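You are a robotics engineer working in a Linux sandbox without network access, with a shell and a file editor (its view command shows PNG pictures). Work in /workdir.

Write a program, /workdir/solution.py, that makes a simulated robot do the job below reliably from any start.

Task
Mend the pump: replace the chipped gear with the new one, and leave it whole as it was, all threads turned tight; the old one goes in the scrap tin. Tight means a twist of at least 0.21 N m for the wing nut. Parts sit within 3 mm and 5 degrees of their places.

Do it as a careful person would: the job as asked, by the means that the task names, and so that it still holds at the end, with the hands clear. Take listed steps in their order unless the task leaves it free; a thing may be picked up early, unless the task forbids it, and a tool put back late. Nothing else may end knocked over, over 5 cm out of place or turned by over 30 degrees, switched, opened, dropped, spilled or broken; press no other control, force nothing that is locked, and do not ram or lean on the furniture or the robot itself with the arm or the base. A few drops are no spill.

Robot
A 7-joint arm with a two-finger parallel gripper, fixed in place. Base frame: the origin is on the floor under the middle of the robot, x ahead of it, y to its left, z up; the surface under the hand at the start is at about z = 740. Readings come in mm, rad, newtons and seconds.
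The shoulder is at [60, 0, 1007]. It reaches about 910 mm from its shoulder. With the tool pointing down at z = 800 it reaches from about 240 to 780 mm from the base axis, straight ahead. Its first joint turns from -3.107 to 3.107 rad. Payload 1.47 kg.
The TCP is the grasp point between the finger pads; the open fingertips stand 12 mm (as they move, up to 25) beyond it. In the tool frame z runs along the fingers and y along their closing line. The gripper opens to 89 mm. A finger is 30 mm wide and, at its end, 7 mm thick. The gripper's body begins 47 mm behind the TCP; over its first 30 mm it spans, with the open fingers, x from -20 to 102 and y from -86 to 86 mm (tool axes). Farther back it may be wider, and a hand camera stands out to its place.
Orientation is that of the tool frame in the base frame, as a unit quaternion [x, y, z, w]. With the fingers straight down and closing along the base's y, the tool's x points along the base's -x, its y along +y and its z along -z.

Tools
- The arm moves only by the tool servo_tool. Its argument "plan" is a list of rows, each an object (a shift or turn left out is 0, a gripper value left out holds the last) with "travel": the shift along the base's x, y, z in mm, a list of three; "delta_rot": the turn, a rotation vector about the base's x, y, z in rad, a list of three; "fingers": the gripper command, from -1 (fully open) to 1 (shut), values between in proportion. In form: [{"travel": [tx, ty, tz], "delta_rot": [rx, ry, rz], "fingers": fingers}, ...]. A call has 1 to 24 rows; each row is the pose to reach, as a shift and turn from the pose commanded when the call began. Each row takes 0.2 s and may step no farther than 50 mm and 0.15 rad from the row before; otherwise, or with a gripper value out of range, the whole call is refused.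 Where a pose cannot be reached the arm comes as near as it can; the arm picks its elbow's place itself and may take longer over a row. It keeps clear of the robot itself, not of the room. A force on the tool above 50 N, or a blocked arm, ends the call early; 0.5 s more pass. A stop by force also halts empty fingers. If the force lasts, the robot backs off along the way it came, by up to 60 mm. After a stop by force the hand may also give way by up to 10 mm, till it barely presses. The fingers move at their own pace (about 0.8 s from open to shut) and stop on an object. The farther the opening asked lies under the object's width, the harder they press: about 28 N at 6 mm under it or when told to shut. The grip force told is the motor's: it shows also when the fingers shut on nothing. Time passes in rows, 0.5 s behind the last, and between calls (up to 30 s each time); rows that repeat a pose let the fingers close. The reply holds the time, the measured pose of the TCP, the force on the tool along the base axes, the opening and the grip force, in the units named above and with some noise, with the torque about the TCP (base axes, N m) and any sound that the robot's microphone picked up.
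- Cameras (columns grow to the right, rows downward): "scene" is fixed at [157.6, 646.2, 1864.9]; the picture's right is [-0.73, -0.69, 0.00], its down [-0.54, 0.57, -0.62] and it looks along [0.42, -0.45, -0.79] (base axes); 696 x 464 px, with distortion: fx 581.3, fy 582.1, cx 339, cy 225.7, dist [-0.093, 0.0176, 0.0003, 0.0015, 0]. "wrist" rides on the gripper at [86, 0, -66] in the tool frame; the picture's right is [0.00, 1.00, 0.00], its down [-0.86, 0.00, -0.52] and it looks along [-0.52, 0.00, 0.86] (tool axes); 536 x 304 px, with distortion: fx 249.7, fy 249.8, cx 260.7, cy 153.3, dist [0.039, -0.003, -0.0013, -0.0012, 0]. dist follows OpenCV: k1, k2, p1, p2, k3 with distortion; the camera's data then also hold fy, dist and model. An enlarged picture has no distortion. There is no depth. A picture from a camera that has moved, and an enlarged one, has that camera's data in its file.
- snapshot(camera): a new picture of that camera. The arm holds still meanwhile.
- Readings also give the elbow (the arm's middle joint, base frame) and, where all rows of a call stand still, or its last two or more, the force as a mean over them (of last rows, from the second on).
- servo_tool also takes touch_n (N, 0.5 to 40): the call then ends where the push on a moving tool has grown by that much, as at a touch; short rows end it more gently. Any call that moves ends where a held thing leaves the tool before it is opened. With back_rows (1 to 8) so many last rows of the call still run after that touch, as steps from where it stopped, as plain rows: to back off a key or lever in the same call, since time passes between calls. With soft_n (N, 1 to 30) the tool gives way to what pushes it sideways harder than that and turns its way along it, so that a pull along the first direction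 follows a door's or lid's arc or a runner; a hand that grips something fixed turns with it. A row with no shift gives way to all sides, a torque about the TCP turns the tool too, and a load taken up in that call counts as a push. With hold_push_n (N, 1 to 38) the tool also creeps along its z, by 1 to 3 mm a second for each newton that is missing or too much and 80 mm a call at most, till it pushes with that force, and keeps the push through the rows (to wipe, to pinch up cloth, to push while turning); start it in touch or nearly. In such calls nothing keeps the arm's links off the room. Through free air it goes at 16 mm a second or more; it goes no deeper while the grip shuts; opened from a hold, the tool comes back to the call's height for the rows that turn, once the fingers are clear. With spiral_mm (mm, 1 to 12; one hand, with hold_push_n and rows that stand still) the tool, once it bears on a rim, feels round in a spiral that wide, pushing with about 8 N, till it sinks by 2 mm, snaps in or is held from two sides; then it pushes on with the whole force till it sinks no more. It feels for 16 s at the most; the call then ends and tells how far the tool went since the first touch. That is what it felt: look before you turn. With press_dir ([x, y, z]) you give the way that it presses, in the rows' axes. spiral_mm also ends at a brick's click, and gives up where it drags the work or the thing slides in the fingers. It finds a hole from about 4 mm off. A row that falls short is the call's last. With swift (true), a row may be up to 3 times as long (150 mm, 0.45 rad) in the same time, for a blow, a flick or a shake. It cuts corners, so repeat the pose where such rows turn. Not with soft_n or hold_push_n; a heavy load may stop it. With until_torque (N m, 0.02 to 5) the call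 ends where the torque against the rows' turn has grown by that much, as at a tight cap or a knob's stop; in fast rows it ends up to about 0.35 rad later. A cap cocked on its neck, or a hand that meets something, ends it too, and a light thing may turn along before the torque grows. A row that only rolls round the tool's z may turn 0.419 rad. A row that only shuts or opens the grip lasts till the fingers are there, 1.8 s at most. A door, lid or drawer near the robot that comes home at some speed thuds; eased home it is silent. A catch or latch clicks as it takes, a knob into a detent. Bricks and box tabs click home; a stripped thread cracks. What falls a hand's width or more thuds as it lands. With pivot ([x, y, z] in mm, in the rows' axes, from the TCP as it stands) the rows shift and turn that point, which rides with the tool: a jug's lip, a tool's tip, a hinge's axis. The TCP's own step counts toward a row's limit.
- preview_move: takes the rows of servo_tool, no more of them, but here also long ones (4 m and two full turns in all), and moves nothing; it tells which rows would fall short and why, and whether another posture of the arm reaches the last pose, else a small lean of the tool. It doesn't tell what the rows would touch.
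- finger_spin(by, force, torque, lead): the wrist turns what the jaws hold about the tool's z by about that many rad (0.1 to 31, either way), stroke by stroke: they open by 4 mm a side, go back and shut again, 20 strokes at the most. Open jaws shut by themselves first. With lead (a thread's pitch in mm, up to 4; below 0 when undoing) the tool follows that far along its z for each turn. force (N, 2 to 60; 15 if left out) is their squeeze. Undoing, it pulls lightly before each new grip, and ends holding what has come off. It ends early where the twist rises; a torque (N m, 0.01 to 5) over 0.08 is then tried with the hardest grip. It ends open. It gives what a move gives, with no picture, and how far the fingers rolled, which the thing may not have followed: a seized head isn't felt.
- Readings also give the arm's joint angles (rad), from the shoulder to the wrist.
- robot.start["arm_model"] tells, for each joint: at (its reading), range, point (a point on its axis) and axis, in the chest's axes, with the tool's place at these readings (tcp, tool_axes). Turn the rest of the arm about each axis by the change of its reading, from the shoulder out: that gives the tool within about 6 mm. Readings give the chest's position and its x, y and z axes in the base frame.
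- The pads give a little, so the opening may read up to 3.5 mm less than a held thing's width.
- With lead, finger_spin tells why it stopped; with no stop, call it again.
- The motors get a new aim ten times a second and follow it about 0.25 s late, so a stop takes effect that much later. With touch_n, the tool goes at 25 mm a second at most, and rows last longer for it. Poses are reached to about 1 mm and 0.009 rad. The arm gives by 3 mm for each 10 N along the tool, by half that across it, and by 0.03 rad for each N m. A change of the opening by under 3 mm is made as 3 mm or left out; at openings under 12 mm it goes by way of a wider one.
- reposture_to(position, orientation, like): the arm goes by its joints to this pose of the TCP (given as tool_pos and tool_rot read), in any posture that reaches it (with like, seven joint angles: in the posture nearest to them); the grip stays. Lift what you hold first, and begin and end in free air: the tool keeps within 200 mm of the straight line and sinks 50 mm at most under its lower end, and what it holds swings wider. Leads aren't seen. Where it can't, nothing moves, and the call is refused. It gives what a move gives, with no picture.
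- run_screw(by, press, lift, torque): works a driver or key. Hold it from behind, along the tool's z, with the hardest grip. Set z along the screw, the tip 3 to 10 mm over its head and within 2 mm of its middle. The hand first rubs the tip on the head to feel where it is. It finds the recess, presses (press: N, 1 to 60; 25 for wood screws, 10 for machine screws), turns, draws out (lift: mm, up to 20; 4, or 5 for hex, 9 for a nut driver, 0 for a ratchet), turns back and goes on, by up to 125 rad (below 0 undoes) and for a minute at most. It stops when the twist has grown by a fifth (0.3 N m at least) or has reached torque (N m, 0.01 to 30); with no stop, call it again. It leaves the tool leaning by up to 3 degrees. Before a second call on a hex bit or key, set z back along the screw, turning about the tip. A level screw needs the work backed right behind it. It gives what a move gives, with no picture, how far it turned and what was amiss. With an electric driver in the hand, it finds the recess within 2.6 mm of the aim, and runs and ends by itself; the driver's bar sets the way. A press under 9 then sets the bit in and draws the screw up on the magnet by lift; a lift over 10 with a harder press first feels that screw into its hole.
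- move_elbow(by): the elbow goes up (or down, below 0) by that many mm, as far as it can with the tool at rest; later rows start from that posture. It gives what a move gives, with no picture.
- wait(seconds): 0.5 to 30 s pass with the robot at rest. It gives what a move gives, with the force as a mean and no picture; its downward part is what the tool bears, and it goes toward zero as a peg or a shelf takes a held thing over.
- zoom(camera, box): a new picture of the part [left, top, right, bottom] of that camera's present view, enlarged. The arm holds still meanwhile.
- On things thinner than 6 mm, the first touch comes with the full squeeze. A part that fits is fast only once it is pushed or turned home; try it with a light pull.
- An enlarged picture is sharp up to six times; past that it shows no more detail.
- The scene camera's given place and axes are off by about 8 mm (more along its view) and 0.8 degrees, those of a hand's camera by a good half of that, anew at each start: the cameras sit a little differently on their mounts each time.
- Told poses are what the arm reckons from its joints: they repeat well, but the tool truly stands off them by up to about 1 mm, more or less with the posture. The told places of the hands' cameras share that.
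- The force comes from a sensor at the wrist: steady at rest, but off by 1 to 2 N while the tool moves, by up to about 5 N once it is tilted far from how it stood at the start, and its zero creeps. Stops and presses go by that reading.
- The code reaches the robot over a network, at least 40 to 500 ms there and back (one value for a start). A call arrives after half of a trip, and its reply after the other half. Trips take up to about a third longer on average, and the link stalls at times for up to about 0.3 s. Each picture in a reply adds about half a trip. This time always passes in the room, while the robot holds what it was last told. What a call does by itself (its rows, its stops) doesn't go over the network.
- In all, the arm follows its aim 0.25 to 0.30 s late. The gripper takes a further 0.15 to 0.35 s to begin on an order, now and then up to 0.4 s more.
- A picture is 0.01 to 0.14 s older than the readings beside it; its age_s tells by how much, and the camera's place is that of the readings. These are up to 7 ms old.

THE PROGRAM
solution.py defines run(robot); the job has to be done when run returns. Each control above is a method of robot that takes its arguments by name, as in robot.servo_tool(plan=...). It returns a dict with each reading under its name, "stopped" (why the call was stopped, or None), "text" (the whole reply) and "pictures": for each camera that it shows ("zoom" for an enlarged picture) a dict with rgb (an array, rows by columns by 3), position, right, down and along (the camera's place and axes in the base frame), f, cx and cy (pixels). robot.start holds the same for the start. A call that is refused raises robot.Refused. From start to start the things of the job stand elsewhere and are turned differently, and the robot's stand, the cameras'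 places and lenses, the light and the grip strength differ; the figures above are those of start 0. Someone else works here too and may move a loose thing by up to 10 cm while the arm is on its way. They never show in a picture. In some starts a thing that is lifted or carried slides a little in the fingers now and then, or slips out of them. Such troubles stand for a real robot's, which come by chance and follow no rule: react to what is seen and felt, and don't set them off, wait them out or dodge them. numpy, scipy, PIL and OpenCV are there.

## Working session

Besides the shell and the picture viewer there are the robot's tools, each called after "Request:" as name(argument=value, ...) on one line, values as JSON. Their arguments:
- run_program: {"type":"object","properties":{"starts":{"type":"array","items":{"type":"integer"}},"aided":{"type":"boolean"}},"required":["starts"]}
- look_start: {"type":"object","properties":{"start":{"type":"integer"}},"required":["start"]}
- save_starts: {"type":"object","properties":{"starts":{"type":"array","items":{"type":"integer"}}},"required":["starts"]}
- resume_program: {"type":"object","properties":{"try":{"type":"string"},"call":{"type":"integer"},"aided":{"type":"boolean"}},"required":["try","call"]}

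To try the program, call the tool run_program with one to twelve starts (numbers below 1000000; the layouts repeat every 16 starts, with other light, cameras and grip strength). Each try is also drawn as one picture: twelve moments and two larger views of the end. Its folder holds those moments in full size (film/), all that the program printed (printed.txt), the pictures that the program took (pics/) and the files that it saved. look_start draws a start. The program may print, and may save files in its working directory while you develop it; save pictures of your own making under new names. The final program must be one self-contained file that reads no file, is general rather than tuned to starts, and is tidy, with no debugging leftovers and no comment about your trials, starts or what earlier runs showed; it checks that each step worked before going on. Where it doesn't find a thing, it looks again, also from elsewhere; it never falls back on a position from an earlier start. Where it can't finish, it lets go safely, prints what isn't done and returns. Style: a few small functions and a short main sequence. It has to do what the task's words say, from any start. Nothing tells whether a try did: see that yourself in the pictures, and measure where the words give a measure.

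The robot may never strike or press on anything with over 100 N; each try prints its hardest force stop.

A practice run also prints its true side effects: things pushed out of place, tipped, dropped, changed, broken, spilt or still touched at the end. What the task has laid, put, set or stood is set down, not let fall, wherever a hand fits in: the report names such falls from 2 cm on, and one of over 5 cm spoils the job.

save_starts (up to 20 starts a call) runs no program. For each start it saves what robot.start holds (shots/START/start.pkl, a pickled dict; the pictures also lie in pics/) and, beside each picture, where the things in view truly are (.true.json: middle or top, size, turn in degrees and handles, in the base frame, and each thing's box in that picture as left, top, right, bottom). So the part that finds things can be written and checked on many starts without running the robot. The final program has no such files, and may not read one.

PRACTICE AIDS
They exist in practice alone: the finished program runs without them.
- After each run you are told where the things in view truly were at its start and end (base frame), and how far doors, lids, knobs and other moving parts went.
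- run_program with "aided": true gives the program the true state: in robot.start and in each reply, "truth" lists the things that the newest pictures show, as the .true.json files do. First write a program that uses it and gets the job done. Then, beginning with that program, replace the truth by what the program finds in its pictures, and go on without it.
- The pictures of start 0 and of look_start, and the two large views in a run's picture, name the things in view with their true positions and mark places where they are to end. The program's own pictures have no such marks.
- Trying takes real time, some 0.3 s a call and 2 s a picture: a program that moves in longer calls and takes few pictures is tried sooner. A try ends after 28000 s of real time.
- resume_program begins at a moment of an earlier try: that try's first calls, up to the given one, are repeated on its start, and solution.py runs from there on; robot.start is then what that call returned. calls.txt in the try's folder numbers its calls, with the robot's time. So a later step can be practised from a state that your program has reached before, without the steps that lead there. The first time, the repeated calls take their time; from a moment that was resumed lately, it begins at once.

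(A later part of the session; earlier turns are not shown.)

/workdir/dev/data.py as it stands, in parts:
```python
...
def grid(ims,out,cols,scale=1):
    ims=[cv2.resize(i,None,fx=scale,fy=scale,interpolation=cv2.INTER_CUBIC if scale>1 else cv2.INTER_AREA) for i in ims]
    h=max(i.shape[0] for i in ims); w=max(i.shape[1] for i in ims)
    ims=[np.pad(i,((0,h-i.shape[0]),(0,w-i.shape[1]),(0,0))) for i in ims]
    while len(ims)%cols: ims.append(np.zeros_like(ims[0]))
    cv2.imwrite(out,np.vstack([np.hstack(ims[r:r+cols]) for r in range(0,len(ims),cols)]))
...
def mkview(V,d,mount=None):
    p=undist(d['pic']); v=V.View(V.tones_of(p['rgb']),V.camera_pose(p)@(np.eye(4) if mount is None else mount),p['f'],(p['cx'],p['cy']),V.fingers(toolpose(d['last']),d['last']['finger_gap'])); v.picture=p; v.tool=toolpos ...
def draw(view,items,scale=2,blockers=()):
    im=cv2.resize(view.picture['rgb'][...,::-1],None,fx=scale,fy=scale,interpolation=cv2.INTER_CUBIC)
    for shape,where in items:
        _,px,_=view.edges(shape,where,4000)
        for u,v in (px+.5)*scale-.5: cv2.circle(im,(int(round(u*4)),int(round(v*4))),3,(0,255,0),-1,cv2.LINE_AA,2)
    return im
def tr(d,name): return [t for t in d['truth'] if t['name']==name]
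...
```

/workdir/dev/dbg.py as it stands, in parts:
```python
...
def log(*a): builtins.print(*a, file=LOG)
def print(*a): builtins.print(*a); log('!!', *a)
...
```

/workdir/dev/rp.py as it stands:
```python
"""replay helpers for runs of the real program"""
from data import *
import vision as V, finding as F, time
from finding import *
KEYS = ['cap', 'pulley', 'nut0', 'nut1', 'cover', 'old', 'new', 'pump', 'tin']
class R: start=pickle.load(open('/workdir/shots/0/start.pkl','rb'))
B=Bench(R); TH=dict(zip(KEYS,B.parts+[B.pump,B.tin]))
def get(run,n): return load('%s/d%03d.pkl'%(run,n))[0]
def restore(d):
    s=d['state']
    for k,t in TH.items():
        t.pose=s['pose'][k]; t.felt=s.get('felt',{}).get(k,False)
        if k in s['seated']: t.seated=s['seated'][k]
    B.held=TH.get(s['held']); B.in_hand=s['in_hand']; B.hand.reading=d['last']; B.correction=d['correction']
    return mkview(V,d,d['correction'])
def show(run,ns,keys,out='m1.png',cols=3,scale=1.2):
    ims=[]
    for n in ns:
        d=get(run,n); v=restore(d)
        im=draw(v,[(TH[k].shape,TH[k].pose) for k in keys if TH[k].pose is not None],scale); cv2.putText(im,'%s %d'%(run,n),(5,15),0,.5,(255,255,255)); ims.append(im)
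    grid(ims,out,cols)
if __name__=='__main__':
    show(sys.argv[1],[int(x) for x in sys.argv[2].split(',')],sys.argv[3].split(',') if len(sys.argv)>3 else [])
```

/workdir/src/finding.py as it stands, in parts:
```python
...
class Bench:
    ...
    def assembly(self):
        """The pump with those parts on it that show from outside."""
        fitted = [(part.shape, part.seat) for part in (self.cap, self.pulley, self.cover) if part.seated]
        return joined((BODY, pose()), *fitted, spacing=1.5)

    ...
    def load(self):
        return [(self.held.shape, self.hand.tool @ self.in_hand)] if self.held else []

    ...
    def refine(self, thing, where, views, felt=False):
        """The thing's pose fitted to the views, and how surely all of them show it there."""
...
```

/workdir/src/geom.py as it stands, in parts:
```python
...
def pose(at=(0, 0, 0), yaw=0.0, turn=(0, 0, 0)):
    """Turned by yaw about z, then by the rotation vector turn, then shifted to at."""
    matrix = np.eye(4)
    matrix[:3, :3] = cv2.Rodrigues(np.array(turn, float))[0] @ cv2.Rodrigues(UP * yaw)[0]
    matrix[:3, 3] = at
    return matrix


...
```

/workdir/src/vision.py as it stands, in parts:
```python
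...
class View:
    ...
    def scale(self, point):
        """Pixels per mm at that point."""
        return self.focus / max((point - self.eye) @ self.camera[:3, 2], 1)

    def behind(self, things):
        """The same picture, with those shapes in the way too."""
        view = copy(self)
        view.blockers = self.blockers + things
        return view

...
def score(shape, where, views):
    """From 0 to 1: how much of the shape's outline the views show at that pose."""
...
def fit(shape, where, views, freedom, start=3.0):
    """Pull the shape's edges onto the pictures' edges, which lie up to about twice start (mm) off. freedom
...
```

View /workdir/dev/m1.png

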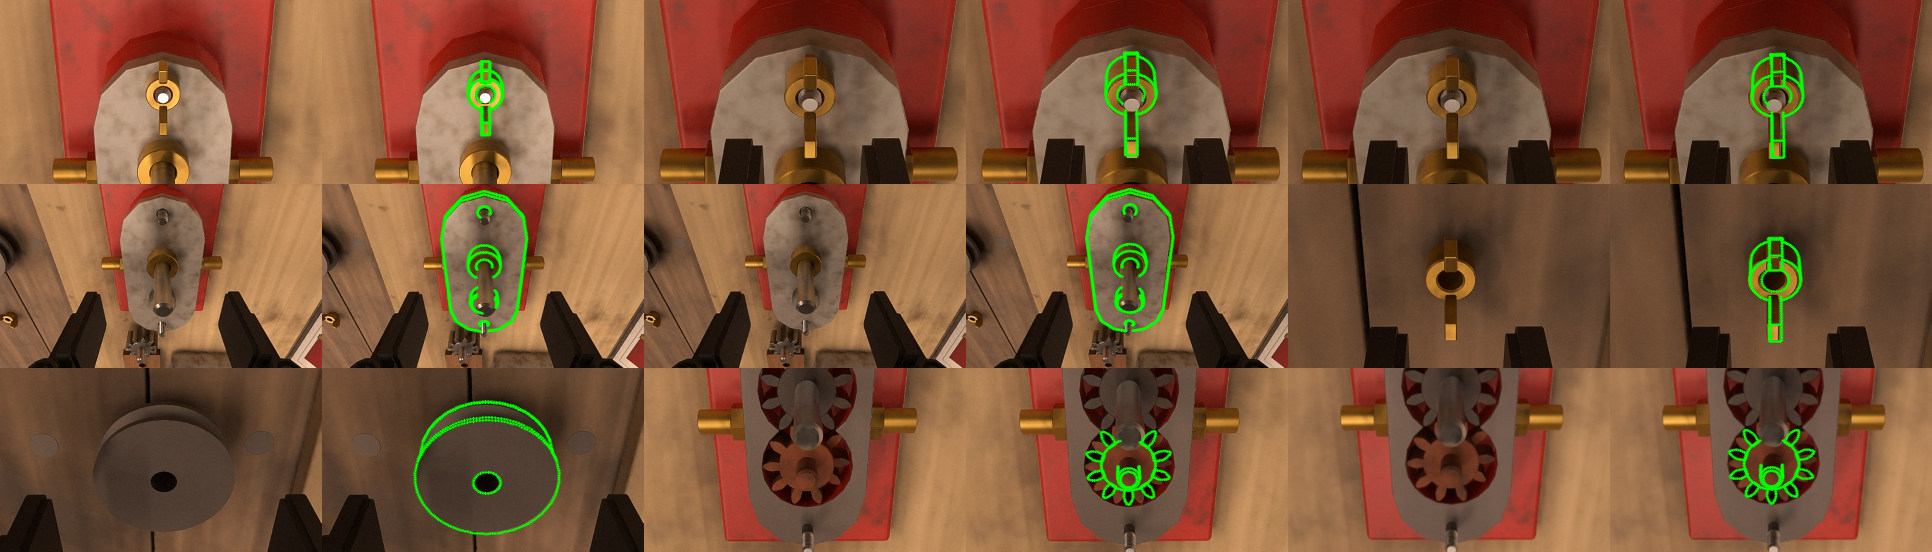

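```bash
cd /workdir; sed -n '/put_on new gear/,$p' runs/016_start2/log.txt | grep -v "zoom\|PUMP\|RECOG" | cut -c1-260 | awk 'NR<=125'
```

```text
===== put_on new gear
#421 move_elbow {'by': 150} 635.2; p: [647.2, 35.0, 930.0]; F: [0.5, 0.0, 0.0]; T: [0.0, 0.08, 0.0]; gap: 25.9; gf: 0.0; out of reach, approached as far as the arm can: row 1 yaw -65 lean 0 j1 -2.7
#422   636.0; p: [647.1, 34.9, 929.8]; F: [0.5, -0.1, 0.1]; T: [0.02, 0.09, 0.0]; gap: 25.9; gf: 0.1 yaw -65 lean 0 j1 -2.7
#423   638.2; p: [559.5, 151.2, 924.2]; F: [0.6, 0.0, -0.1]; T: [0.01, 0.11, 0.0]; gap: 25.9; gf: 0.1 yaw -82 lean 0 j1 -2.2
    REFINE1 0.56 new gear at [559.9 152.2 774.4] yaw 7.6 tilt 0.0 | err [0.9 1.2 0.4] yaw 44.0 tilt 0
#425   640.5; p: [559.5, 152.3, 842.0]; F: [0.5, -0.4, -0.3]; T: [0.06, 0.07, 0.0]; gap: 25.9; gf: 0.0 yaw -82 lean 0 j1 -2.3
    REFINE2 0.42 new gear at [559.8 152.6 775.7] yaw 7.5 tilt 0.0 | err [0.8 1.6 1.7] yaw 44.0 tilt 0
#427   641.9; p: [559.3, 152.1, 833.1]; F: [0.7, -0.4, -0.1]; T: [0.05, 0.11, -0.01]; gap: 25.9; gf: 0.0 yaw -82 lean 0 j1 -2.3
#428  {'touch_n': 5} 643.8; p: [559.2, 152.7, 809.7]; F: [0.1, -0.1, 0.0]; T: [0.01, 0.03, 0.01]; gap: 25.9; gf: 0.0 yaw -83 lean 0 j1 -2.3
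#429   645.2; p: [559.2, 152.7, 809.7]; F: [0.3, -0.1, 0.1]; T: [0.02, 0.07, 0.01]; gap: 10.1; gf: 28.3 yaw -83 lean 0 j1 -2.3
#430   646.2; p: [559.1, 152.3, 817.3]; F: [0.5, -0.4, -1.5]; T: [0.05, 0.08, 0.01]; gap: 10.1; gf: 27.4 yaw -83 lean 0 j1 -2.3
#431   647.8; p: [559.6, 152.6, 842.2]; F: [0.5, -0.4, -1.4]; T: [0.06, 0.07, 0.01]; gap: 10.1; gf: 27.8 yaw -83 lean 0 j1 -2.3
    INHAND [-1.9 -0.1 57.3] pitch 0.3 new gear at [559.7 150.8 806.9] yaw 7.4 tilt 0.3 | err [ 0.7 -0.2  0.9] yaw 44.0 tilt 1
#433   650.0; p: [585.8, 280.7, 951.9]; F: [0.8, -0.9, -1.3]; T: [0.11, 0.13, 0.0]; gap: 10.1; gf: 28.9 yaw -90 lean 0 j1 -2.2
    REFINE1f 0.56 pump at [585.5 282.8 784.4] yaw 89.6 tilt 0.0 | err [0.5 2.8 0.4] yaw -90.0 tilt 0
#435   651.6; p: [585.4, 265.9, 871.5]; F: [0.6, 0.0, -1.4]; T: [-0.01, 0.08, 0.01]; gap: 10.1; gf: 28.1 yaw -90 lean 0 j1 -2.2
#436   652.6; p: [585.0, 266.5, 856.8]; F: [0.4, 0.0, -1.2]; T: [0.0, 0.07, 0.0]; gap: 10.1; gf: 27.9 yaw -90 lean 0 j1 -2.2
#437  {'touch_n': 4} 654.6; p: [585.4, 265.4, 842.0]; F: [0.4, -0.4, -1.3]; T: [0.0, 0.03, 0.01]; gap: 10.1; gf: 27.8; stopped in row 7: touch; online yaw -90 lean 0 j1 -2.2
#438  {'touch_n': 4} 656.4; p: [585.2, 265.6, 830.2]; F: [0.9, -0.7, -1.1]; T: [0.07, 0.12, -0.01]; gap: 10.1; gf: 28.3; stopped in row 6: touch; online yaw -90 lean 0 j1 -2.2
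#439  {'hold_push_n': 8, 'spiral_mm': 3} 664.1; p: [584.3, 263.3, 824.1]; F: [0.2, -0.2, 0.5]; T: [-0.04, 0.09, 0.01]; gap: 10.1; gf: 28.1; the tool went since the first touch: [-1.2, -1.9, 0.0]; stopped in row 2: it sank and bears again, or is held from two s
#440  {'touch_n': 4} 665.3; p: [584.5, 263.7, 823.8]; F: [1.0, 0.3, -1.8]; T: [0.03, 0.04, 0.0]; gap: 10.1; gf: 28.3; stopped in row 2: touch; online yaw -90 lean 2 j1 -2.2
#441   667.3; p: [583.4, 262.6, 859.3]; F: [0.5, 0.0, -0.1]; T: [0.01, 0.09, 0.01]; gap: 26.5; gf: 0.1 yaw -90 lean 2 j1 -2.2
    REFINE1f 0.43 new gear at [585.2 263.  788.5] yaw -0.4 tilt 0.0 | err [1.2 1.  0.5] yaw 36.0 tilt 0
===== put_on cover
#443 move_elbow {'by': 150} 669.8; p: [583.8, 262.3, 859.4]; F: [0.4, 0.0, 0.0]; T: [0.0, 0.07, 0.01]; gap: 26.5; gf: 0.1; out of reach, approached as far as the arm can: row 1 yaw -90 lean 2 j1 -2.3
#444   671.2; p: [583.6, 262.6, 859.3]; F: [0.5, 0.0, 0.0]; T: [0.0, 0.09, 0.01]; gap: 74.0; gf: 0.1 yaw -90 lean 2 j1 -2.3
#445   673.7; p: [415.8, 0.2, 912.2]; F: [0.3, 0.2, 0.3]; T: [-0.04, 0.06, -0.01]; gap: 74.0; gf: 0.0 yaw -150 lean 0 j1 -2.4
    REFINE1f 0.31 cover at [414.7   2.4 762.6] yaw 28.8 tilt 0.0 | err [-0.3  1.4  6.6] yaw -150.0 tilt 6
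#447   675.9; p: [409.9, 1.6, 803.0]; F: [0.5, -0.2, 0.3]; T: [0.02, 0.08, 0.02]; gap: 74.0; gf: 0.1 yaw -150 lean 7 j1 -2.3
    REFINE2 0.44 cover at [415.3   1.5 756.8] yaw 29.8 tilt 7.0 | err [0.3 0.5 0.8] yaw -150.0 tilt 6
#449   677.1; p: [410.7, 0.8, 794.2]; F: [0.5, 0.1, 0.1]; T: [-0.02, 0.08, 0.01]; gap: 74.0; gf: 0.1 yaw -150 lean 7 j1 -2.3
#450  {'touch_n': 5} 679.0; p: [413.7, 1.5, 770.6]; F: [0.3, 0.2, 0.1]; T: [-0.03, 0.06, 0.0]; gap: 74.0; gf: 0.1 yaw -150 lean 7 j1 -2.2
#451   680.7; p: [413.8, 1.4, 770.7]; F: [-0.8, 0.2, 3.3]; T: [-0.06, 0.22, 0.0]; gap: 58.0; gf: 27.5 yaw -150 lean 7 j1 -2.2
#452   681.9; p: [412.9, 0.8, 778.5]; F: [0.4, -0.1, -2.0]; T: [0.01, 0.07, 0.01]; gap: 58.0; gf: 27.9 yaw -150 lean 7 j1 -2.2
#453   682.7; p: [413.2, 0.9, 803.5]; F: [-0.1, 0.4, -1.3]; T: [-0.09, 0.02, 0.01]; gap: 58.0; gf: 27.8 yaw -150 lean 7 j1 -2.3
    INHAND [-0.1 -0.7 24.3] pitch -0.0 cover at [414.5   1.4 789.3] yaw 29.7 tilt 6.8 | err [ 0.5 -0.6 -0.7] yaw -150.0 tilt 6
#455   686.0; p: [586.1, 281.9, 952.1]; F: [0.8, 0.2, -2.0]; T: [-0.02, 0.09, 0.0]; gap: 58.0; gf: 27.8 yaw -91 lean 0 j1 -2.2
    REFINE1f 0.60 pump at [585.4 282.1 784.4] yaw 89.8 tilt 0.0 | err [0.4 2.1 0.4] yaw -90.0 tilt 0
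#457   687.4; p: [586.0, 281.8, 896.4]; F: [0.1, -0.5, -1.9]; T: [0.08, 0.03, 0.03]; gap: 58.0; gf: 28.0 yaw -90 lean 0 j1 -2.2
#458   688.4; p: [586.6, 282.0, 882.8]; F: [0.2, 0.1, -1.6]; T: [-0.02, 0.05, 0.0]; gap: 58.0; gf: 27.7 yaw -90 lean 0 j1 -2.2
#459  {'touch_n': 4} 692.2; p: [586.2, 281.6, 840.9]; F: [0.6, -0.5, -1.6]; T: [-0.01, 0.12, -0.01]; gap: 58.0; gf: 27.2; stopped in row 16: touch; online yaw -90 lean 0 j1 -2.2
#460  {'touch_n': 4} 693.3; p: [586.1, 281.4, 839.9]; F: [0.1, -1.0, -2.2]; T: [0.03, 0.03, 0.02]; gap: 58.0; gf: 27.3; stopped in row 3: touch; online yaw -90 lean 0 j1 -2.2
#461  {'hold_push_n': 8, 'spiral_mm': 3} 702.3; p: [585.5, 281.3, 818.3]; F: [-0.6, -1.6, 2.2]; T: [-0.19, -0.01, -0.06]; gap: 58.0; gf: 27.3; the tool went since the first touch: [-0.7, 0.4, -0.8]; stopped in row 2: it sank and bears again, or is held from tw
#462  {'touch_n': 4} 703.0; p: [585.5, 281.3, 818.3]; F: [0.5, -0.3, -1.1]; T: [0.03, 0.08, 0.01]; gap: 58.0; gf: 27.9; stopped in row 1: touch; online yaw -91 lean 1 j1 -2.2
#463   705.0; p: [585.2, 281.7, 853.8]; F: [0.3, -0.2, 0.0]; T: [0.04, 0.07, 0.0]; gap: 73.6; gf: 0.0 yaw -91 lean 1 j1 -2.1
    REFINE1f 0.46 cover at [584.8 281.  804. ] yaw 89.3 tilt 0.0 | err [ 0.8 -0.   0. ] yaw -90.0 tilt 0
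===== put_on wing nut
#465 move_elbow {'by': 150} 707.1; p: [585.2, 281.6, 853.9]; F: [0.3, 0.1, 0.1]; T: [-0.02, 0.07, 0.01]; gap: 73.6; gf: 0.0; out of reach, approached as far as the arm can: row 1 yaw -91 lean 1 j1 -2.3
#466   708.9; p: [585.1, 281.7, 854.0]; F: [0.5, 0.1, 0.0]; T: [-0.02, 0.08, 0.01]; gap: 18.7; gf: 0.1 yaw -91 lean 1 j1 -2.3
#467   711.0; p: [425.5, 401.2, 900.0]; F: [0.5, -0.1, 0.1]; T: [0.02, 0.09, 0.0]; gap: 18.7; gf: 0.1 yaw -89 lean 0 j1 -1.8
    REFINE1f 0.74 wing nut at [424.9 401.8 749.8] yaw 90.0 tilt 0.0 | err [0.9 0.8 0.8] yaw -90.0 tilt 0
#469   712.4; p: [425.5, 401.6, 812.0]; F: [0.2, -0.1, 0.4]; T: [0.02, 0.04, 0.01]; gap: 18.7; gf: 0.1 yaw -90 lean 0 j1 -1.8
    REFINE2f 0.16 wing nut at [424.9 401.8 749.8] yaw 90.0 tilt 0.0 | err [0.9 0.8 0.8] yaw -90.0 tilt 0
!! Setback: the wing nut has moved.
#471   714.5; p: [424.9, 402.0, 850.9]; F: [-0.2, 0.3, 0.3]; T: [-0.01, 0.01, 0.02]; gap: 34.7; gf: 0.0 yaw -90 lean 0 j1 -1.8
#472 move_elbow {'by': 150} 715.8; p: [425.2, 401.8, 851.3]; F: [0.9, -0.3, 0.1]; T: [0.03, 0.13, -0.01]; gap: 34.7; gf: 0.0; out of reach, approached as far as the arm can: row 1 yaw -90 lean 0 j1 -2.1
#473   717.0; p: [425.1, 401.8, 851.2]; F: [0.5, -0.1, 0.3]; T: [0.01, 0.08, 0.0]; gap: 18.7; gf: 0.0 yaw -90 lean 0 j1 -2.1
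#474   718.2; p: [424.7, 402.1, 899.8]; F: [0.6, 0.0, -0.1]; T: [-0.01, 0.11, 0.0]; gap: 18.7; gf: 0.0 yaw -90 lean 0 j1 -2.0
    REFINE1f 0.73 wing nut at [424.9 402.  749.8] yaw 89.9 tilt 0.0 | err [0.9 1.  0.8] yaw -90.0 tilt 0
#476   720.4; p: [425.4, 402.7, 812.1]; F: [0.3, 0.1, 0.3]; T: [-0.02, 0.05, 0.01]; gap: 18.7; gf: 0.1 yaw -90 lean 0 j1 -1.8
    REFINE2f 0.55 wing nut at [424.9 401.9 749.8] yaw 89.8 tilt 0.0 | err [0.9 0.9 0.8] yaw -90.0 tilt 0
#478   721.5; p: [425.0, 402.4, 801.7]; F: [0.5, -0.2, 0.4]; T: [0.04, 0.07, 0.01]; gap: 18.7; gf: 0.1 yaw -90 lean 0 j1 -1.8
#479  {'touch_n': 5} 723.3; p: [424.1, 402.5, 777.8]; F: [0.4, 0.1, 0.0]; T: [-0.02, 0.06, 0.01]; gap: 18.7; gf: 0.1 yaw -90 lean 0 j1 -1.8
#480   724.7; p: [424.9, 401.7, 777.8]; F: [0.3, 0.1, 0.1]; T: [-0.03, 0.04, 0.02]; gap: 3.2; gf: 25.6 yaw -90 lean 0 j1 -1.8
#481   725.7; p: [424.6, 401.7, 785.4]; F: [0.4, 0.1, 0.0]; T: [-0.02, 0.06, 0.01]; gap: 3.2; gf: 25.3 yaw -90 lean 0 j1 -1.8
#482   726.7; p: [424.9, 402.1, 810.6]; F: [0.7, -0.2, -0.2]; T: [0.03, 0.11, 0.0]; gap: 3.2; gf: 25.6 yaw -90 lean 0 j1 -1.8
    INHAND [-0.3  0.3 36.9] pitch -0.1 wing nut at [425.1 401.9 782.7] yaw 91.3 tilt 0.2 | err [1.1 0.9 0.7] yaw -90.0 tilt 0
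#484   729.5; p: [585.8, 282.5, 952.9]; F: [0.0, 0.2, 0.0]; T: [-0.02, 0.0, 0.0]; gap: 3.2; gf: 25.2 yaw -90 lean 0 j1 -2.1
    REFINE1f 0.58 pump at [585.3 281.9 784.4] yaw 89.5 tilt 0.0 | err [0.3 1.9 0.4] yaw -90.0 tilt 0
#486   731.9; p: [585.1, 230.6, 874.1]; F: [0.2, 0.1, -0.3]; T: [0.0, 0.03, 0.01]; gap: 3.2; gf: 26.1 yaw -146 lean 0 j1 -2.1
#487   732.9; p: [585.2, 230.9, 860.2]; F: [0.4, -0.1, 0.1]; T: [0.02, 0.08, 0.01]; gap: 3.2; gf: 25.1 yaw -146 lean 0 j1 -2.1
#488  {'touch_n': 4} 734.4; p: [585.1, 231.1, 853.6]; F: [0.4, 0.0, 1.2]; T: [-0.01, 0.12, 0.01]; gap: 3.2; gf: 25.4; stopped in row 4: touch; online yaw -146 lean 0 j1 -2.1
#489  {'touch_n': 4} 735.4; p: [585.3, 231.1, 853.6]; F: [0.6, 0.2, 1.0]; T: [-0.06, 0.15, 0.0]; gap: 3.2; gf: 25.9; stopped in row 2: touch; online yaw -146 lean 0 j1 -2.1
#490  {'hold_push_n': 8, 'spiral_mm': 3} 739.7; p: [585.3, 228.6, 847.7]; F: [0.9, 0.8, 0.4]; T: [0.02, 0.03, 0.02]; gap: 3.2; gf: 25.3; the tool went since the first touch: [0.2, -2.5, -5.9]; stopped in row 2: it sank and bears again, or is held from two side
#491  {'touch_n': 4} 740.8; p: [585.3, 228.6, 847.7]; F: [0.1, 0.4, 0.9]; T: [0.02, 0.06, 0.02]; gap: 3.2; gf: 25.5; stopped in row 3: touch; online yaw -146 lean 0 j1 -2.1
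#492  {'until_torque': 0.15} 742.4; p: [585.4, 227.9, 847.3]; F: [-1.6, -1.4, 0.5]; T: [0.08, 0.2, 0.03]; gap: 3.2; gf: 25.4 yaw -240 lean 0 j1 -1.9
#493   743.5; p: [585.3, 227.8, 847.4]; F: [-0.6, -1.8, -6.8]; T: [-0.1, 0.09, -0.02]; gap: 3.2; gf: 25.5 yaw -240 lean 0 j1 -1.9
#494   744.3; p: [585.3, 227.8, 847.4]; F: [-3.6, -2.6, -1.9]; T: [-0.12, 0.15, -0.02]; gap: 3.2; gf: 24.9 yaw -240 lean 0 j1 -1.9
#495   749.4; p: [585.5, 228.0, 846.7]; F: [-1.3, -1.0, 0.4]; T: [-0.04, 0.1, 0.02]; gap: 3.2; gf: 25.6 yaw -420 lean 0 j1 -2.3
#496  {'until_torque': 0.15} 751.6; p: [584.8, 228.6, 846.0]; F: [-1.3, 0.5, 0.0]; T: [0.13, 0.14, 0.03]; gap: 3.2; gf: 25.1 yaw -240 lean 0 j1 -1.9
#497   755.8; p: [585.4, 228.0, 845.8]; F: [-0.5, -0.2, 0.0]; T: [-0.04, 0.08, -0.01]; gap: 3.2; gf: 25.9 yaw -60 lean 0 j1 -2.3
#498  {'until_torque': 0.15} 758.0; p: [585.1, 228.5, 845.3]; F: [-1.8, 1.0, 0.4]; T: [-0.07, 0.03, 0.03]; gap: 3.2; gf: 25.7 yaw -240 lean 0 j1 -1.9
#499   762.5; p: [585.4, 228.0, 845.8]; F: [-0.6, -0.4, 0.0]; T: [-0.02, 0.2, 0.02]; gap: 3.2; gf: 25.4 yaw -420 lean 0 j1 -2.3
#500  {'until_torque': 0.15} 764.7; p: [585.1, 228.5, 845.3]; F: [-1.6, -0.4, 0.0]; T: [0.19, 0.21, 0.03]; gap: 3.2; gf: 25.4 yaw 120 lean 0 j1 -1.9
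#501   769.0; p: [585.7, 227.6, 845.2]; F: [-0.9, -0.7, 0.3]; T: [0.0, 0.15, 0.02]; gap: 3.2; gf: 25.4 yaw -60 lean 0 j1 -2.2
#502  {'until_torque': 0.15} 771.6; p: [584.8, 228.8, 844.9]; F: [-2.1, 0.2, 0.2]; T: [0.1, 0.18, 0.04]; gap: 3.2; gf: 25.7 yaw 120 lean 0 j1 -1.9
#503   776.0; p: [585.4, 228.0, 845.0]; F: [-0.9, -0.9, 0.3]; T: [0.01, 0.15, 0.01]; gap: 3.2; gf: 25.4 yaw -420 lean 0 j1 -2.2
#504  {'until_torque': 0.15} 778.2; p: [585.2, 228.5, 844.7]; F: [-2.8, 1.2, 0.5]; T: [-0.18, 0.07, 0.03]; gap: 3.2; gf: 25.4 yaw 120 lean 0 j1 -1.9
#505   782.5; p: [585.5, 227.7, 844.4]; F: [-1.6, -0.9, 0.4]; T: [-0.03, 0.13, 0.04]; gap: 3.2; gf: 25.3 yaw -420 lean 0 j1 -2.2
#506  {'until_torque': 0.15} 784.7; p: [585.1, 228.7, 843.9]; F: [-1.8, 1.1, 0.5]; T: [-0.05, 0.09, 0.03]; gap: 3.2; gf: 25.3 yaw 120 lean 0 j1 -1.9
#507   788.9; p: [585.6, 227.9, 843.4]; F: [-2.1, -1.0, 0.7]; T: [-0.05, 0.1, 0.03]; gap: 3.2; gf: 25.3 yaw -420 lean 0 j1 -2.2
#508  {'until_torque': 0.15} 791.1; p: [585.0, 228.7, 843.0]; F: [-1.2, 1.1, 0.0]; T: [0.13, 0.17, 0.02]; gap: 3.2; gf: 25.9 yaw 120 lean 0 j1 -1.9
#509   795.2; p: [585.9, 227.6, 843.2]; F: [-0.9, -0.7, 0.2]; T: [-0.03, 0.12, 0.03]; gap: 3.2; gf: 25.4 yaw -420 lean 0 j1 -2.2
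#510  {'until_torque': 0.15} 797.5; p: [584.9, 229.2, 842.7]; F: [-0.5, 1.7, -0.3]; T: [-0.02, 0.07, 0.03]; gap: 3.2; gf: 25.0 yaw -240 lean 0 j1 -1.9
#511   802.0; p: [585.5, 227.9, 842.5]; F: [-2.0, -1.1, 0.6]; T: [-0.03, 0.12, 0.02]; gap: 3.2; gf: 25.3 yaw -420 lean 0 j1 -2.2
#512  {'until_torque': 0.15} 804.2; p: [585.1, 228.4, 842.1]; F: [-1.1, 0.8, 0.1]; T: [0.18, 0.21, 0.01]; gap: 3.2; gf: 25.3 yaw -240 lean 0 j1 -1.9
#513   808.4; p: [585.5, 227.7, 842.6]; F: [0.0, -0.5, 0.3]; T: [0.01, 0.1, 0.01]; gap: 3.2; gf: 25.3 yaw -420 lean 0 j1 -2.2
#514  {'until_torque': 0.15} 812.2; p: [584.9, 228.6, 842.3]; F: [-1.7, 1.1, -0.1]; T: [0.17, 0.22, 0.0]; gap: 3.2; gf: 25.4 yaw 120 lean 0 j1 -1.9
#515   816.7; p: [585.5, 227.7, 842.7]; F: [-1.3, -0.6, 0.2]; T: [-0.1, 0.12, 0.02]; gap: 3.2; gf: 25.8 yaw -60 lean 0 j1 -2.2
#516  {'until_torque': 0.15} 820.7; p: [585.2, 228.8, 842.2]; F: [-2.2, 1.8, 0.1]; T: [-0.1, 0.1, 0.03]; gap: 3.2; gf: 25.0 yaw 120 lean 0 j1 -1.9
#517   825.1; p: [585.8, 227.8, 842.2]; F: [-1.0, -0.6, 0.2]; T: [-0.04, 0.09, 0.01]; gap: 3.2; gf: 25.4 yaw -420 lean 0 j1 -2.2
#518  {'until_torque': 0.15} 827.9; p: [584.9, 228.1, 842.1]; F: [-1.7, -0.8, 0.6]; T: [0.02, 0.05, -0.13]; gap: 3.2; gf: 25.0; stopped in row 10: the torque grew by the amount asked; the commanded pose is now the measured one yaw -162 lean 0 j1 -2.0
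#519   828.9; p: [584.9, 228.1, 842.1]; F: [1.4, -0.3, 0.1]; T: [-0.01, 0.01, 0.16]; gap: 3.2; gf: 25.8 yaw -164 lean 0 j1 -2.0
#520   829.9; p: [584.9, 228.2, 842.1]; F: [1.8, -0.1, 0.1]; T: [-0.01, 0.0, 0.18]; gap: 3.2; gf: 25.7 yaw -167 lean 0 j1 -2.0
#521   830.9; p: [584.9, 228.2, 842.1]; F: [0.7, -0.3, 0.1]; T: [0.01, 0.22, 0.27]; gap: 3.2; gf: 25.6 yaw -169 lean 0 j1 -2.0
#522   831.9; p: [584.9, 228.2, 842.1]; F: [0.3, 0.2, 0.2]; T: [-0.03, 0.08, 0.24]; gap: 3.6; gf: 25.2 yaw -172 lean 0 j1 -2.0
#523   832.9; p: [584.9, 228.3, 842.1]; F: [0.4, -0.1, 0.0]; T: [-0.03, 0.07, 0.29]; gap: 3.6; gf: 25.4 yaw -175 lean 0 j1 -1.9
#524   833.9; p: [584.8, 228.3, 842.1]; F: [0.8, -0.3, 0.3]; T: [-0.01, -0.09, 0.29]; gap: 3.6; gf: 25.4 yaw -178 lean 0 j1 -1.9
#525   835.0; p: [584.8, 228.3, 842.1]; F: [2.3, 0.4, -0.2]; T: [-0.04, 0.05, 0.32]; gap: 3.6; gf: 25.4 yaw -181 lean 0 j1 -1.9
#526   836.0; p: [584.8, 228.3, 842.1]; F: [-1.3, -0.1, 1.7]; T: [0.01, 0.18, 0.36]; gap: 3.6; gf: 25.3 yaw -184 lean 0 j1 -1.9
#527   837.9; p: [585.2, 228.6, 878.3]; F: [0.2, 0.7, -0.3]; T: [-0.09, 0.04, 0.01]; gap: 18.7; gf: 0.0 yaw -184 lean 0 j1 -1.9
    REFINE1f 0.26 wing nut at [585.5 228.8 813.7] yaw 14.4 tilt 0.0 | err [1.5 0.8 0.7] yaw 177.0 tilt 0
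===== put_on wing nut
#529 move_elbow {'by': 150} 840.4; p: [585.1, 228.8, 878.4]; F: [0.2, -0.2, 0.1]; T: [0.03, 0.03, 0.01]; gap: 18.7; gf: 0.0; out of reach, approached as far as the arm can: row 1 yaw -184 lean 0 j1 -2.5
#530   841.2; p: [585.1, 228.2, 878.3]; F: [0.4, -0.1, 0.1]; T: [0.02, 0.07, 0.0]; gap: 18.7; gf: 0.0 yaw -184 lean 0 j1 -2.5
#531   846.2; p: [376.4, 170.1, 899.7]; F: [0.6, 0.1, -0.2]; T: [-0.02, 0.1, 0.0]; gap: 18.7; gf: 0.0 yaw -28 lean 0 j1 -2.1
    REFINE1f 0.68 wing nut at [376.1 171.1 749.9] yaw 149.8 tilt 0.0 | err [0.1 1.1 0.9] yaw -30.0 tilt 0
#533   847.6; p: [375.9, 170.6, 811.0]; F: [0.3, 0.7, -0.3]; T: [-0.1, 0.06, 0.01]; gap: 18.7; gf: 0.1 yaw -30 lean 0 j1 -2.0
    REFINE2f 0.49 wing nut at [376.2 171.  749.9] yaw 149.7 tilt 0.0 | err [0.2 1.  0.9] yaw -30.0 tilt 0
#535   848.7; p: [376.2, 170.8, 801.0]; F: [0.3, 0.0, 0.3]; T: [0.02, 0.06, 0.01]; gap: 18.7; gf: 0.1 yaw -30 lean 0 j1 -1.9
#536  {'touch_n': 5} 850.5; p: [375.9, 170.4, 777.3]; F: [0.5, 0.1, 0.1]; T: [-0.01, 0.08, 0.0]; gap: 18.7; gf: 0.0 yaw -30 lean 0 j1 -1.9
#537   851.7; p: [376.0, 170.4, 777.4]; F: [0.5, 0.1, 0.2]; T: [-0.01, 0.09, 0.0]; gap: 3.2; gf: 25.0 yaw -30 lean 0 j1 -1.9
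#538   852.7; p: [376.7, 171.1, 785.5]; F: [0.0, -0.2, -0.3]; T: [0.02, 0.01, 0.0]; gap: 3.2; gf: 25.1 yaw -30 lean 0 j1 -1.9
#539   853.5; p: [376.1, 170.9, 810.8]; F: [0.5, 0.3, -0.3]; T: [-0.04, 0.07, 0.0]; gap: 3.2; gf: 25.4 yaw -30 lean 0 j1 -1.9
    INHAND [-0.3  0.3 37.1] pitch -0.5 wing nut at [376.5 170.9 782.7] yaw 151.2 tilt 0.6 | err [ 0.5 -0.1  0.7] yaw -30.0 tilt 0
```

```bash
cd /workdir/dev; export PYTHONDONTWRITEBYTECODE=1; grep -B1 "REFINE1f.*pump at" ../runs/016_start2/log.txt | grep zoom | awk '{print $3}' | tr '\n' ' '; cat > t9.py <<'E'
from rp import *
import re
ims=[]
run='016_start2'
L=open('../runs/%s/log.txt'%run).read()
ns=[int(x) for x in re.findall(r'zoom d(\d+)\n    REFINE1f \S+ pump',L)]
for n in [ns[0],ns[3]]+ns[-6:-2]:
    d=get(run,n); v=restore(d); t=B.pump; t.shape=B.assembly()
    s,w=B.refine(t,t.pose,[v],True); print(n,s,w[:3,3].round(1),tr(d,'pump body')[0]['centre'],v.scale(t.middle))
    ims+=[draw(v.behind(B.load()),[(t.shape,w)],1.8)[:,100:-100]]
grid(ims,'m1.png',2)
E
python t9.py
```

```text
d014 d018 d022 d025 d028 d032 d036 d039 d042 d045 d048 d168 d173 d180 d185 d192 d197 14 0.4647814602068296 [585.2 280.5 752.4] [585.0, 280.0, 784.0] 1.2144630375851964
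25 0.5211940850254237 [585.5 281.3 752.4] [585.0, 280.0, 784.0] 1.2282372816278968
168 0.5634939207205538 [585.5 282.8 752.4] [585.0, 280.0, 784.0] 1.2224212962255097
173 0.5988827915713331 [585.4 282.1 752.4] [585.0, 280.0, 784.0] 1.2268630986291775
180 0.5844330842634391 [585.3 281.9 752.4] [585.0, 280.0, 784.0] 1.2256362398261524
185 0.5491802176707682 [585.  281.9 752.4] [585.0, 280.0, 784.0] 1.2288995345099636
```

View /workdir/dev/m1.png

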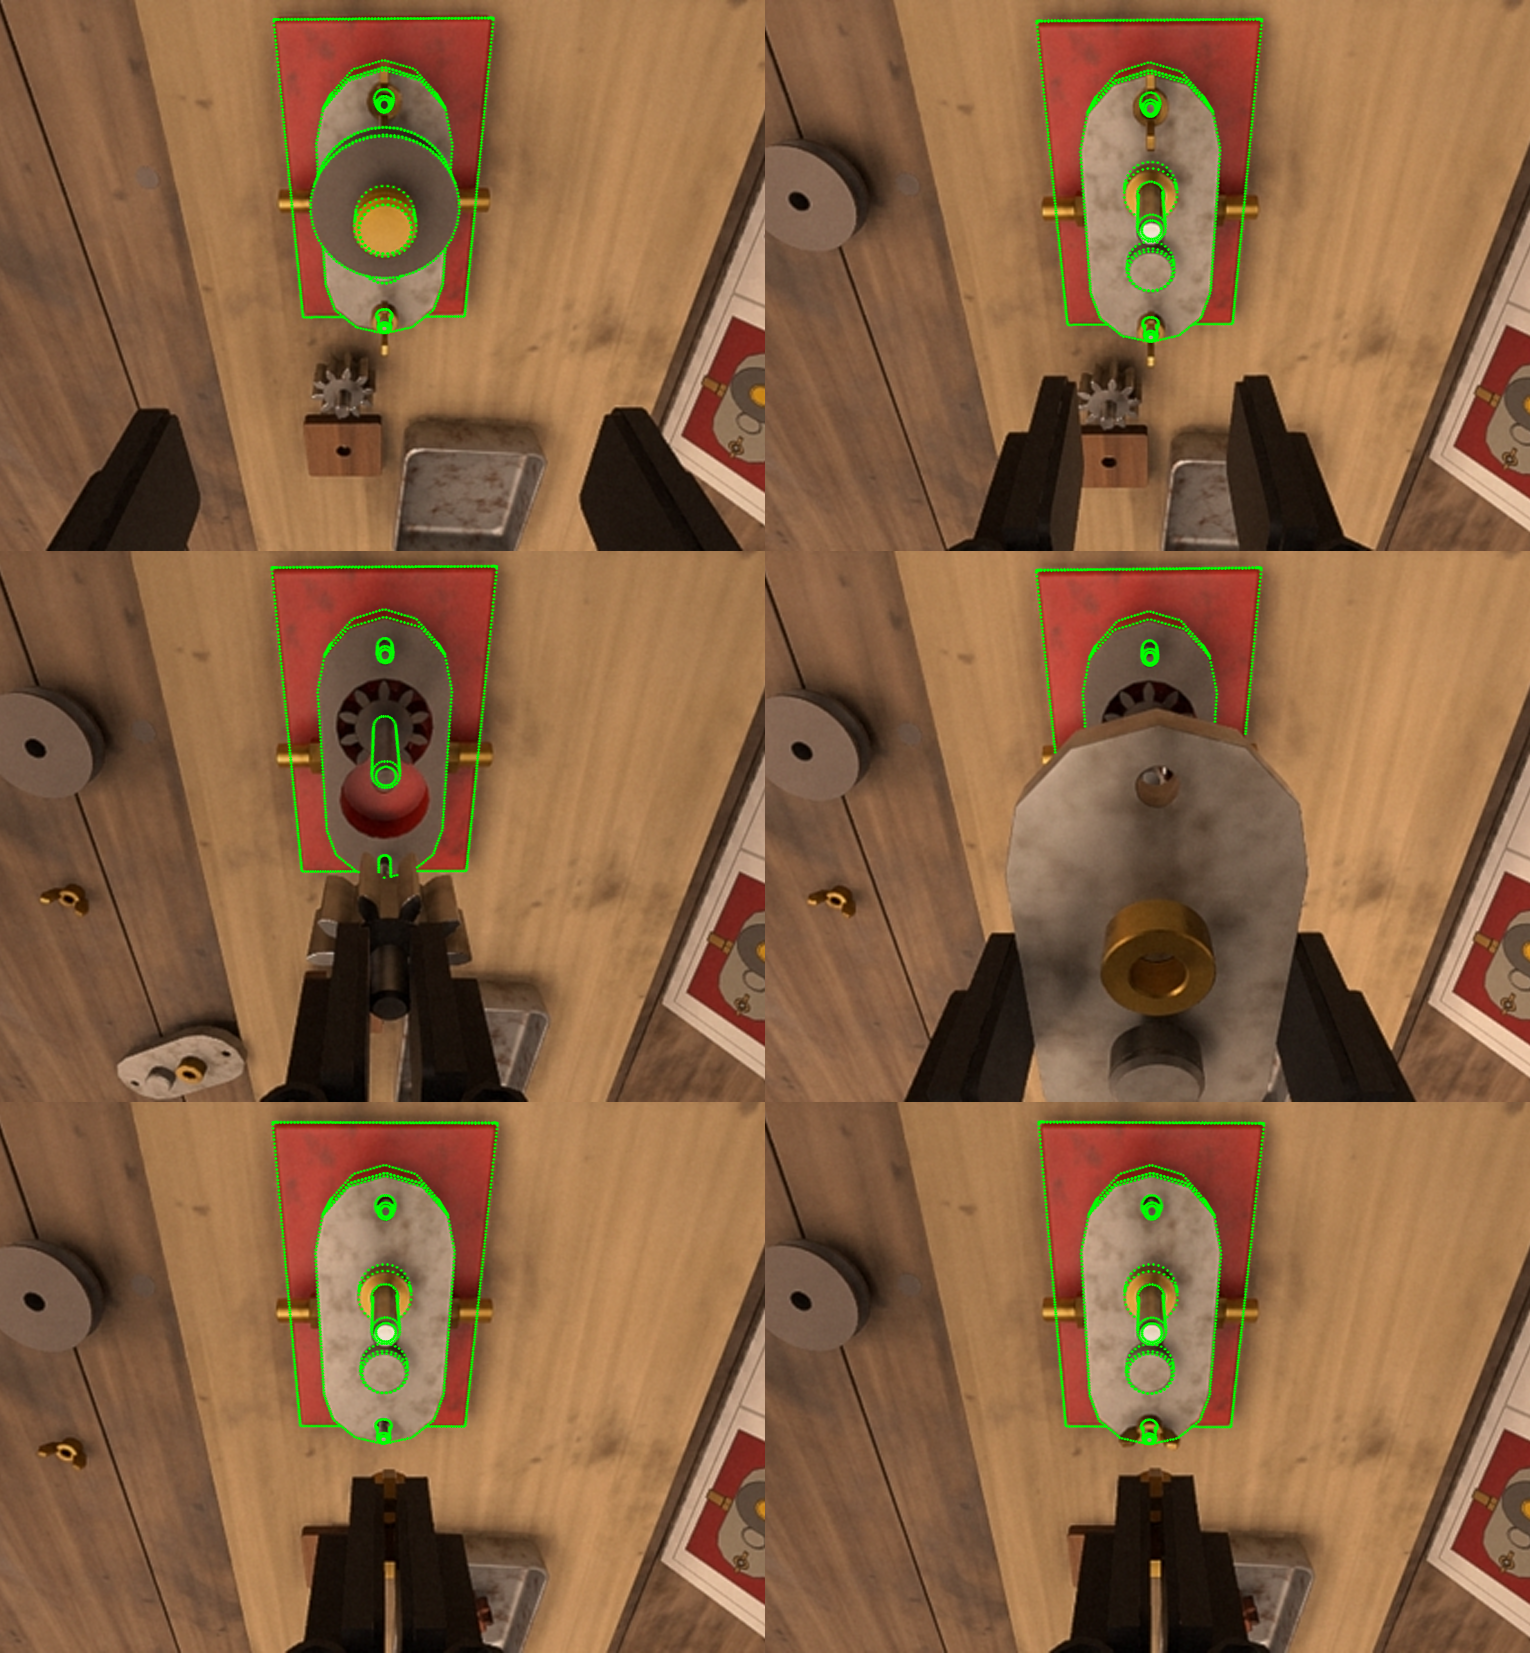

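```bash
cd /workdir/dev; export PYTHONDONTWRITEBYTECODE=1; cat > t9.py <<'E'
from rp import *
import re
ims=[]
def fmt(c): return np.r_[c[:3,3],1000*Rotation.from_matrix(c[:3,:3]).as_rotvec()].round(1)
for run in ['015_start0','016_start0','016_start1','016_start2','016_start6']:
    L=open('../runs/%s/log.txt'%run).read()
    ns=[int(x) for x in re.findall(r'zoom d(\d+)',L.split('===== survey')[0])][-4:]
    d=get(run,ns[-1]+1); restore(d); corr=B.correction; w=B.pump.pose.copy(); S=B.assembly()
    vs=[mkview(V,get(run,n),corr) for n in ns]
    print(run,fmt(corr),w[:3,3].round(2),[round(score(S,w,[v]),2) for v in vs])
    print('   single',[ (fit(S,w,[v],[5,5,0,0,0,.1],2)[0]-w)[:2,3].round(1).tolist() for v in vs])
    if run=='016_start2': ims=[draw(v,[(S,w)],1.5) for v in vs]
    for it in range(3):
        w,c=fit(S,w,vs,[5,5,0,0,0,.05,6,6,6,.02,.02,.02],3); corr=corr@c
        for v in vs: v.camera=v.camera@c
        print('   ',fmt(corr),w[:3,3].round(2),[round(score(S,w,[v]),2) for v in vs])
grid(ims,'m1.png',2)
E
python t9.py
```

```text
015_start0 [  0.    0.9 -10.5   5.7  -6.2  -0.3] [584.54 180.41 751.3 ] [np.float64(0.44), np.float64(0.45), np.float64(0.45), np.float64(0.42)]
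   single [[-0.0, 0.1], [-0.1, -0.4], [0.0, -0.1], [0.0, 0.1]]
    [ -0.1   0.7 -10.6   4.8  -5.4  -0.9] [584.56 180.37 751.3 ] [np.float64(0.44), np.float64(0.47), np.float64(0.45), np.float64(0.42)]
    [ -0.2   0.7 -10.6   4.8  -5.4  -0.9] [584.56 180.37 751.3 ] [np.float64(0.44), np.float64(0.47), np.float64(0.45), np.float64(0.42)]
    [ -0.2   0.7 -10.6   4.8  -5.4  -0.9] [584.56 180.37 751.3 ] [np.float64(0.44), np.float64(0.47), np.float64(0.45), np.float64(0.42)]
016_start0 [  0.    0.7 -10.6   4.8  -6.1   0.1] [584.56 180.35 751.3 ] [np.float64(0.43), np.float64(0.46), np.float64(0.44), np.float64(0.41)]
   single [[0.0, 0.1], [-0.0, -0.4], [0.1, 0.1], [-0.1, -0.2]]
    [  0.    0.7 -10.6   5.   -6.2   0. ] [584.56 180.35 751.3 ] [np.float64(0.43), np.float64(0.45), np.float64(0.44), np.float64(0.41)]
    [  0.    0.7 -10.6   5.   -6.2   0.1] [584.56 180.35 751.3 ] [np.float64(0.43), np.float64(0.45), np.float64(0.44), np.float64(0.41)]
    [  0.    0.7 -10.6   5.   -6.2   0. ] [584.56 180.35 751.3 ] [np.float64(0.43), np.float64(0.45), np.float64(0.44), np.float64(0.41)]
016_start1 [-0.6  2.8  0.1  5.  -9.   7. ] [634.21 229.8  751.7 ] [np.float64(0.44), np.float64(0.45), np.float64(0.52), np.float64(0.46)]
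   single [[-0.0, 0.2], [-0.2, -0.3], [0.1, -0.0], [0.0, -0.0]]
    [-0.6  2.9  0.2  5.3 -9.1  7.2] [634.2  229.79 751.7 ] [np.float64(0.44), np.float64(0.45), np.float64(0.52), np.float64(0.46)]
    [-0.6  2.9  0.2  5.3 -9.1  7.2] [634.2  229.79 751.7 ] [np.float64(0.44), np.float64(0.45), np.float64(0.52), np.float64(0.46)]
    [-0.6  2.9  0.2  5.3 -9.1  7.2] [634.2  229.79 751.7 ] [np.float64(0.44), np.float64(0.45), np.float64(0.52), np.float64(0.46)]
016_start2 [-2.3  0.4  0.4  2.2 -3.1  6.3] [586.08 280.44 752.4 ] [np.float64(0.38), np.float64(0.43), np.float64(0.54), np.float64(0.42)]
   single [[-0.6, -0.0], [-0.1, -0.4], [0.1, 0.0], [0.0, 0.3]]
    [-2.2  0.4  0.3  2.2 -3.7  7.4] [586.09 280.45 752.4 ] [np.float64(0.36), np.float64(0.43), np.float64(0.54), np.float64(0.47)]
    [-2.2  0.3  0.3  2.2 -3.9  7.7] [586.09 280.44 752.4 ] [np.float64(0.36), np.float64(0.43), np.float64(0.54), np.float64(0.47)]
    [-2.2  0.3  0.3  2.2 -3.9  7.8] [586.09 280.44 752.4 ] [np.float64(0.36), np.float64(0.43), np.float64(0.54), np.float64(0.47)]
016_start6 [ 0.9  7.1 -7.4  4.4 -7.5  9. ] [684.86 230.09 751.8 ] [np.float64(0.46), np.float64(0.5), np.float64(0.54), np.float64(0.4)]
   single [[0.1, 0.1], [-0.1, -0.2], [0.1, 0.1], [-0.1, -0.2]]
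    [ 0.9  7.2 -7.4  5.1 -7.5  9. ] [684.85 230.09 751.8 ] [np.float64(0.46), np.float64(0.5), np.float64(0.54), np.float64(0.4)]
    [ 0.9  7.2 -7.4  5.1 -7.5  9. ] [684.85 230.09 751.8 ] [np.float64(0.46), np.float64(0.5), np.float64(0.54), np.float64(0.4)]
    [ 0.9  7.2 -7.4  5.1 -7.5  9. ] [684.85 230.09 751.8 ] [np.float64(0.46), np.float64(0.5), np.float64(0.54), np.float64(0.4)]
```

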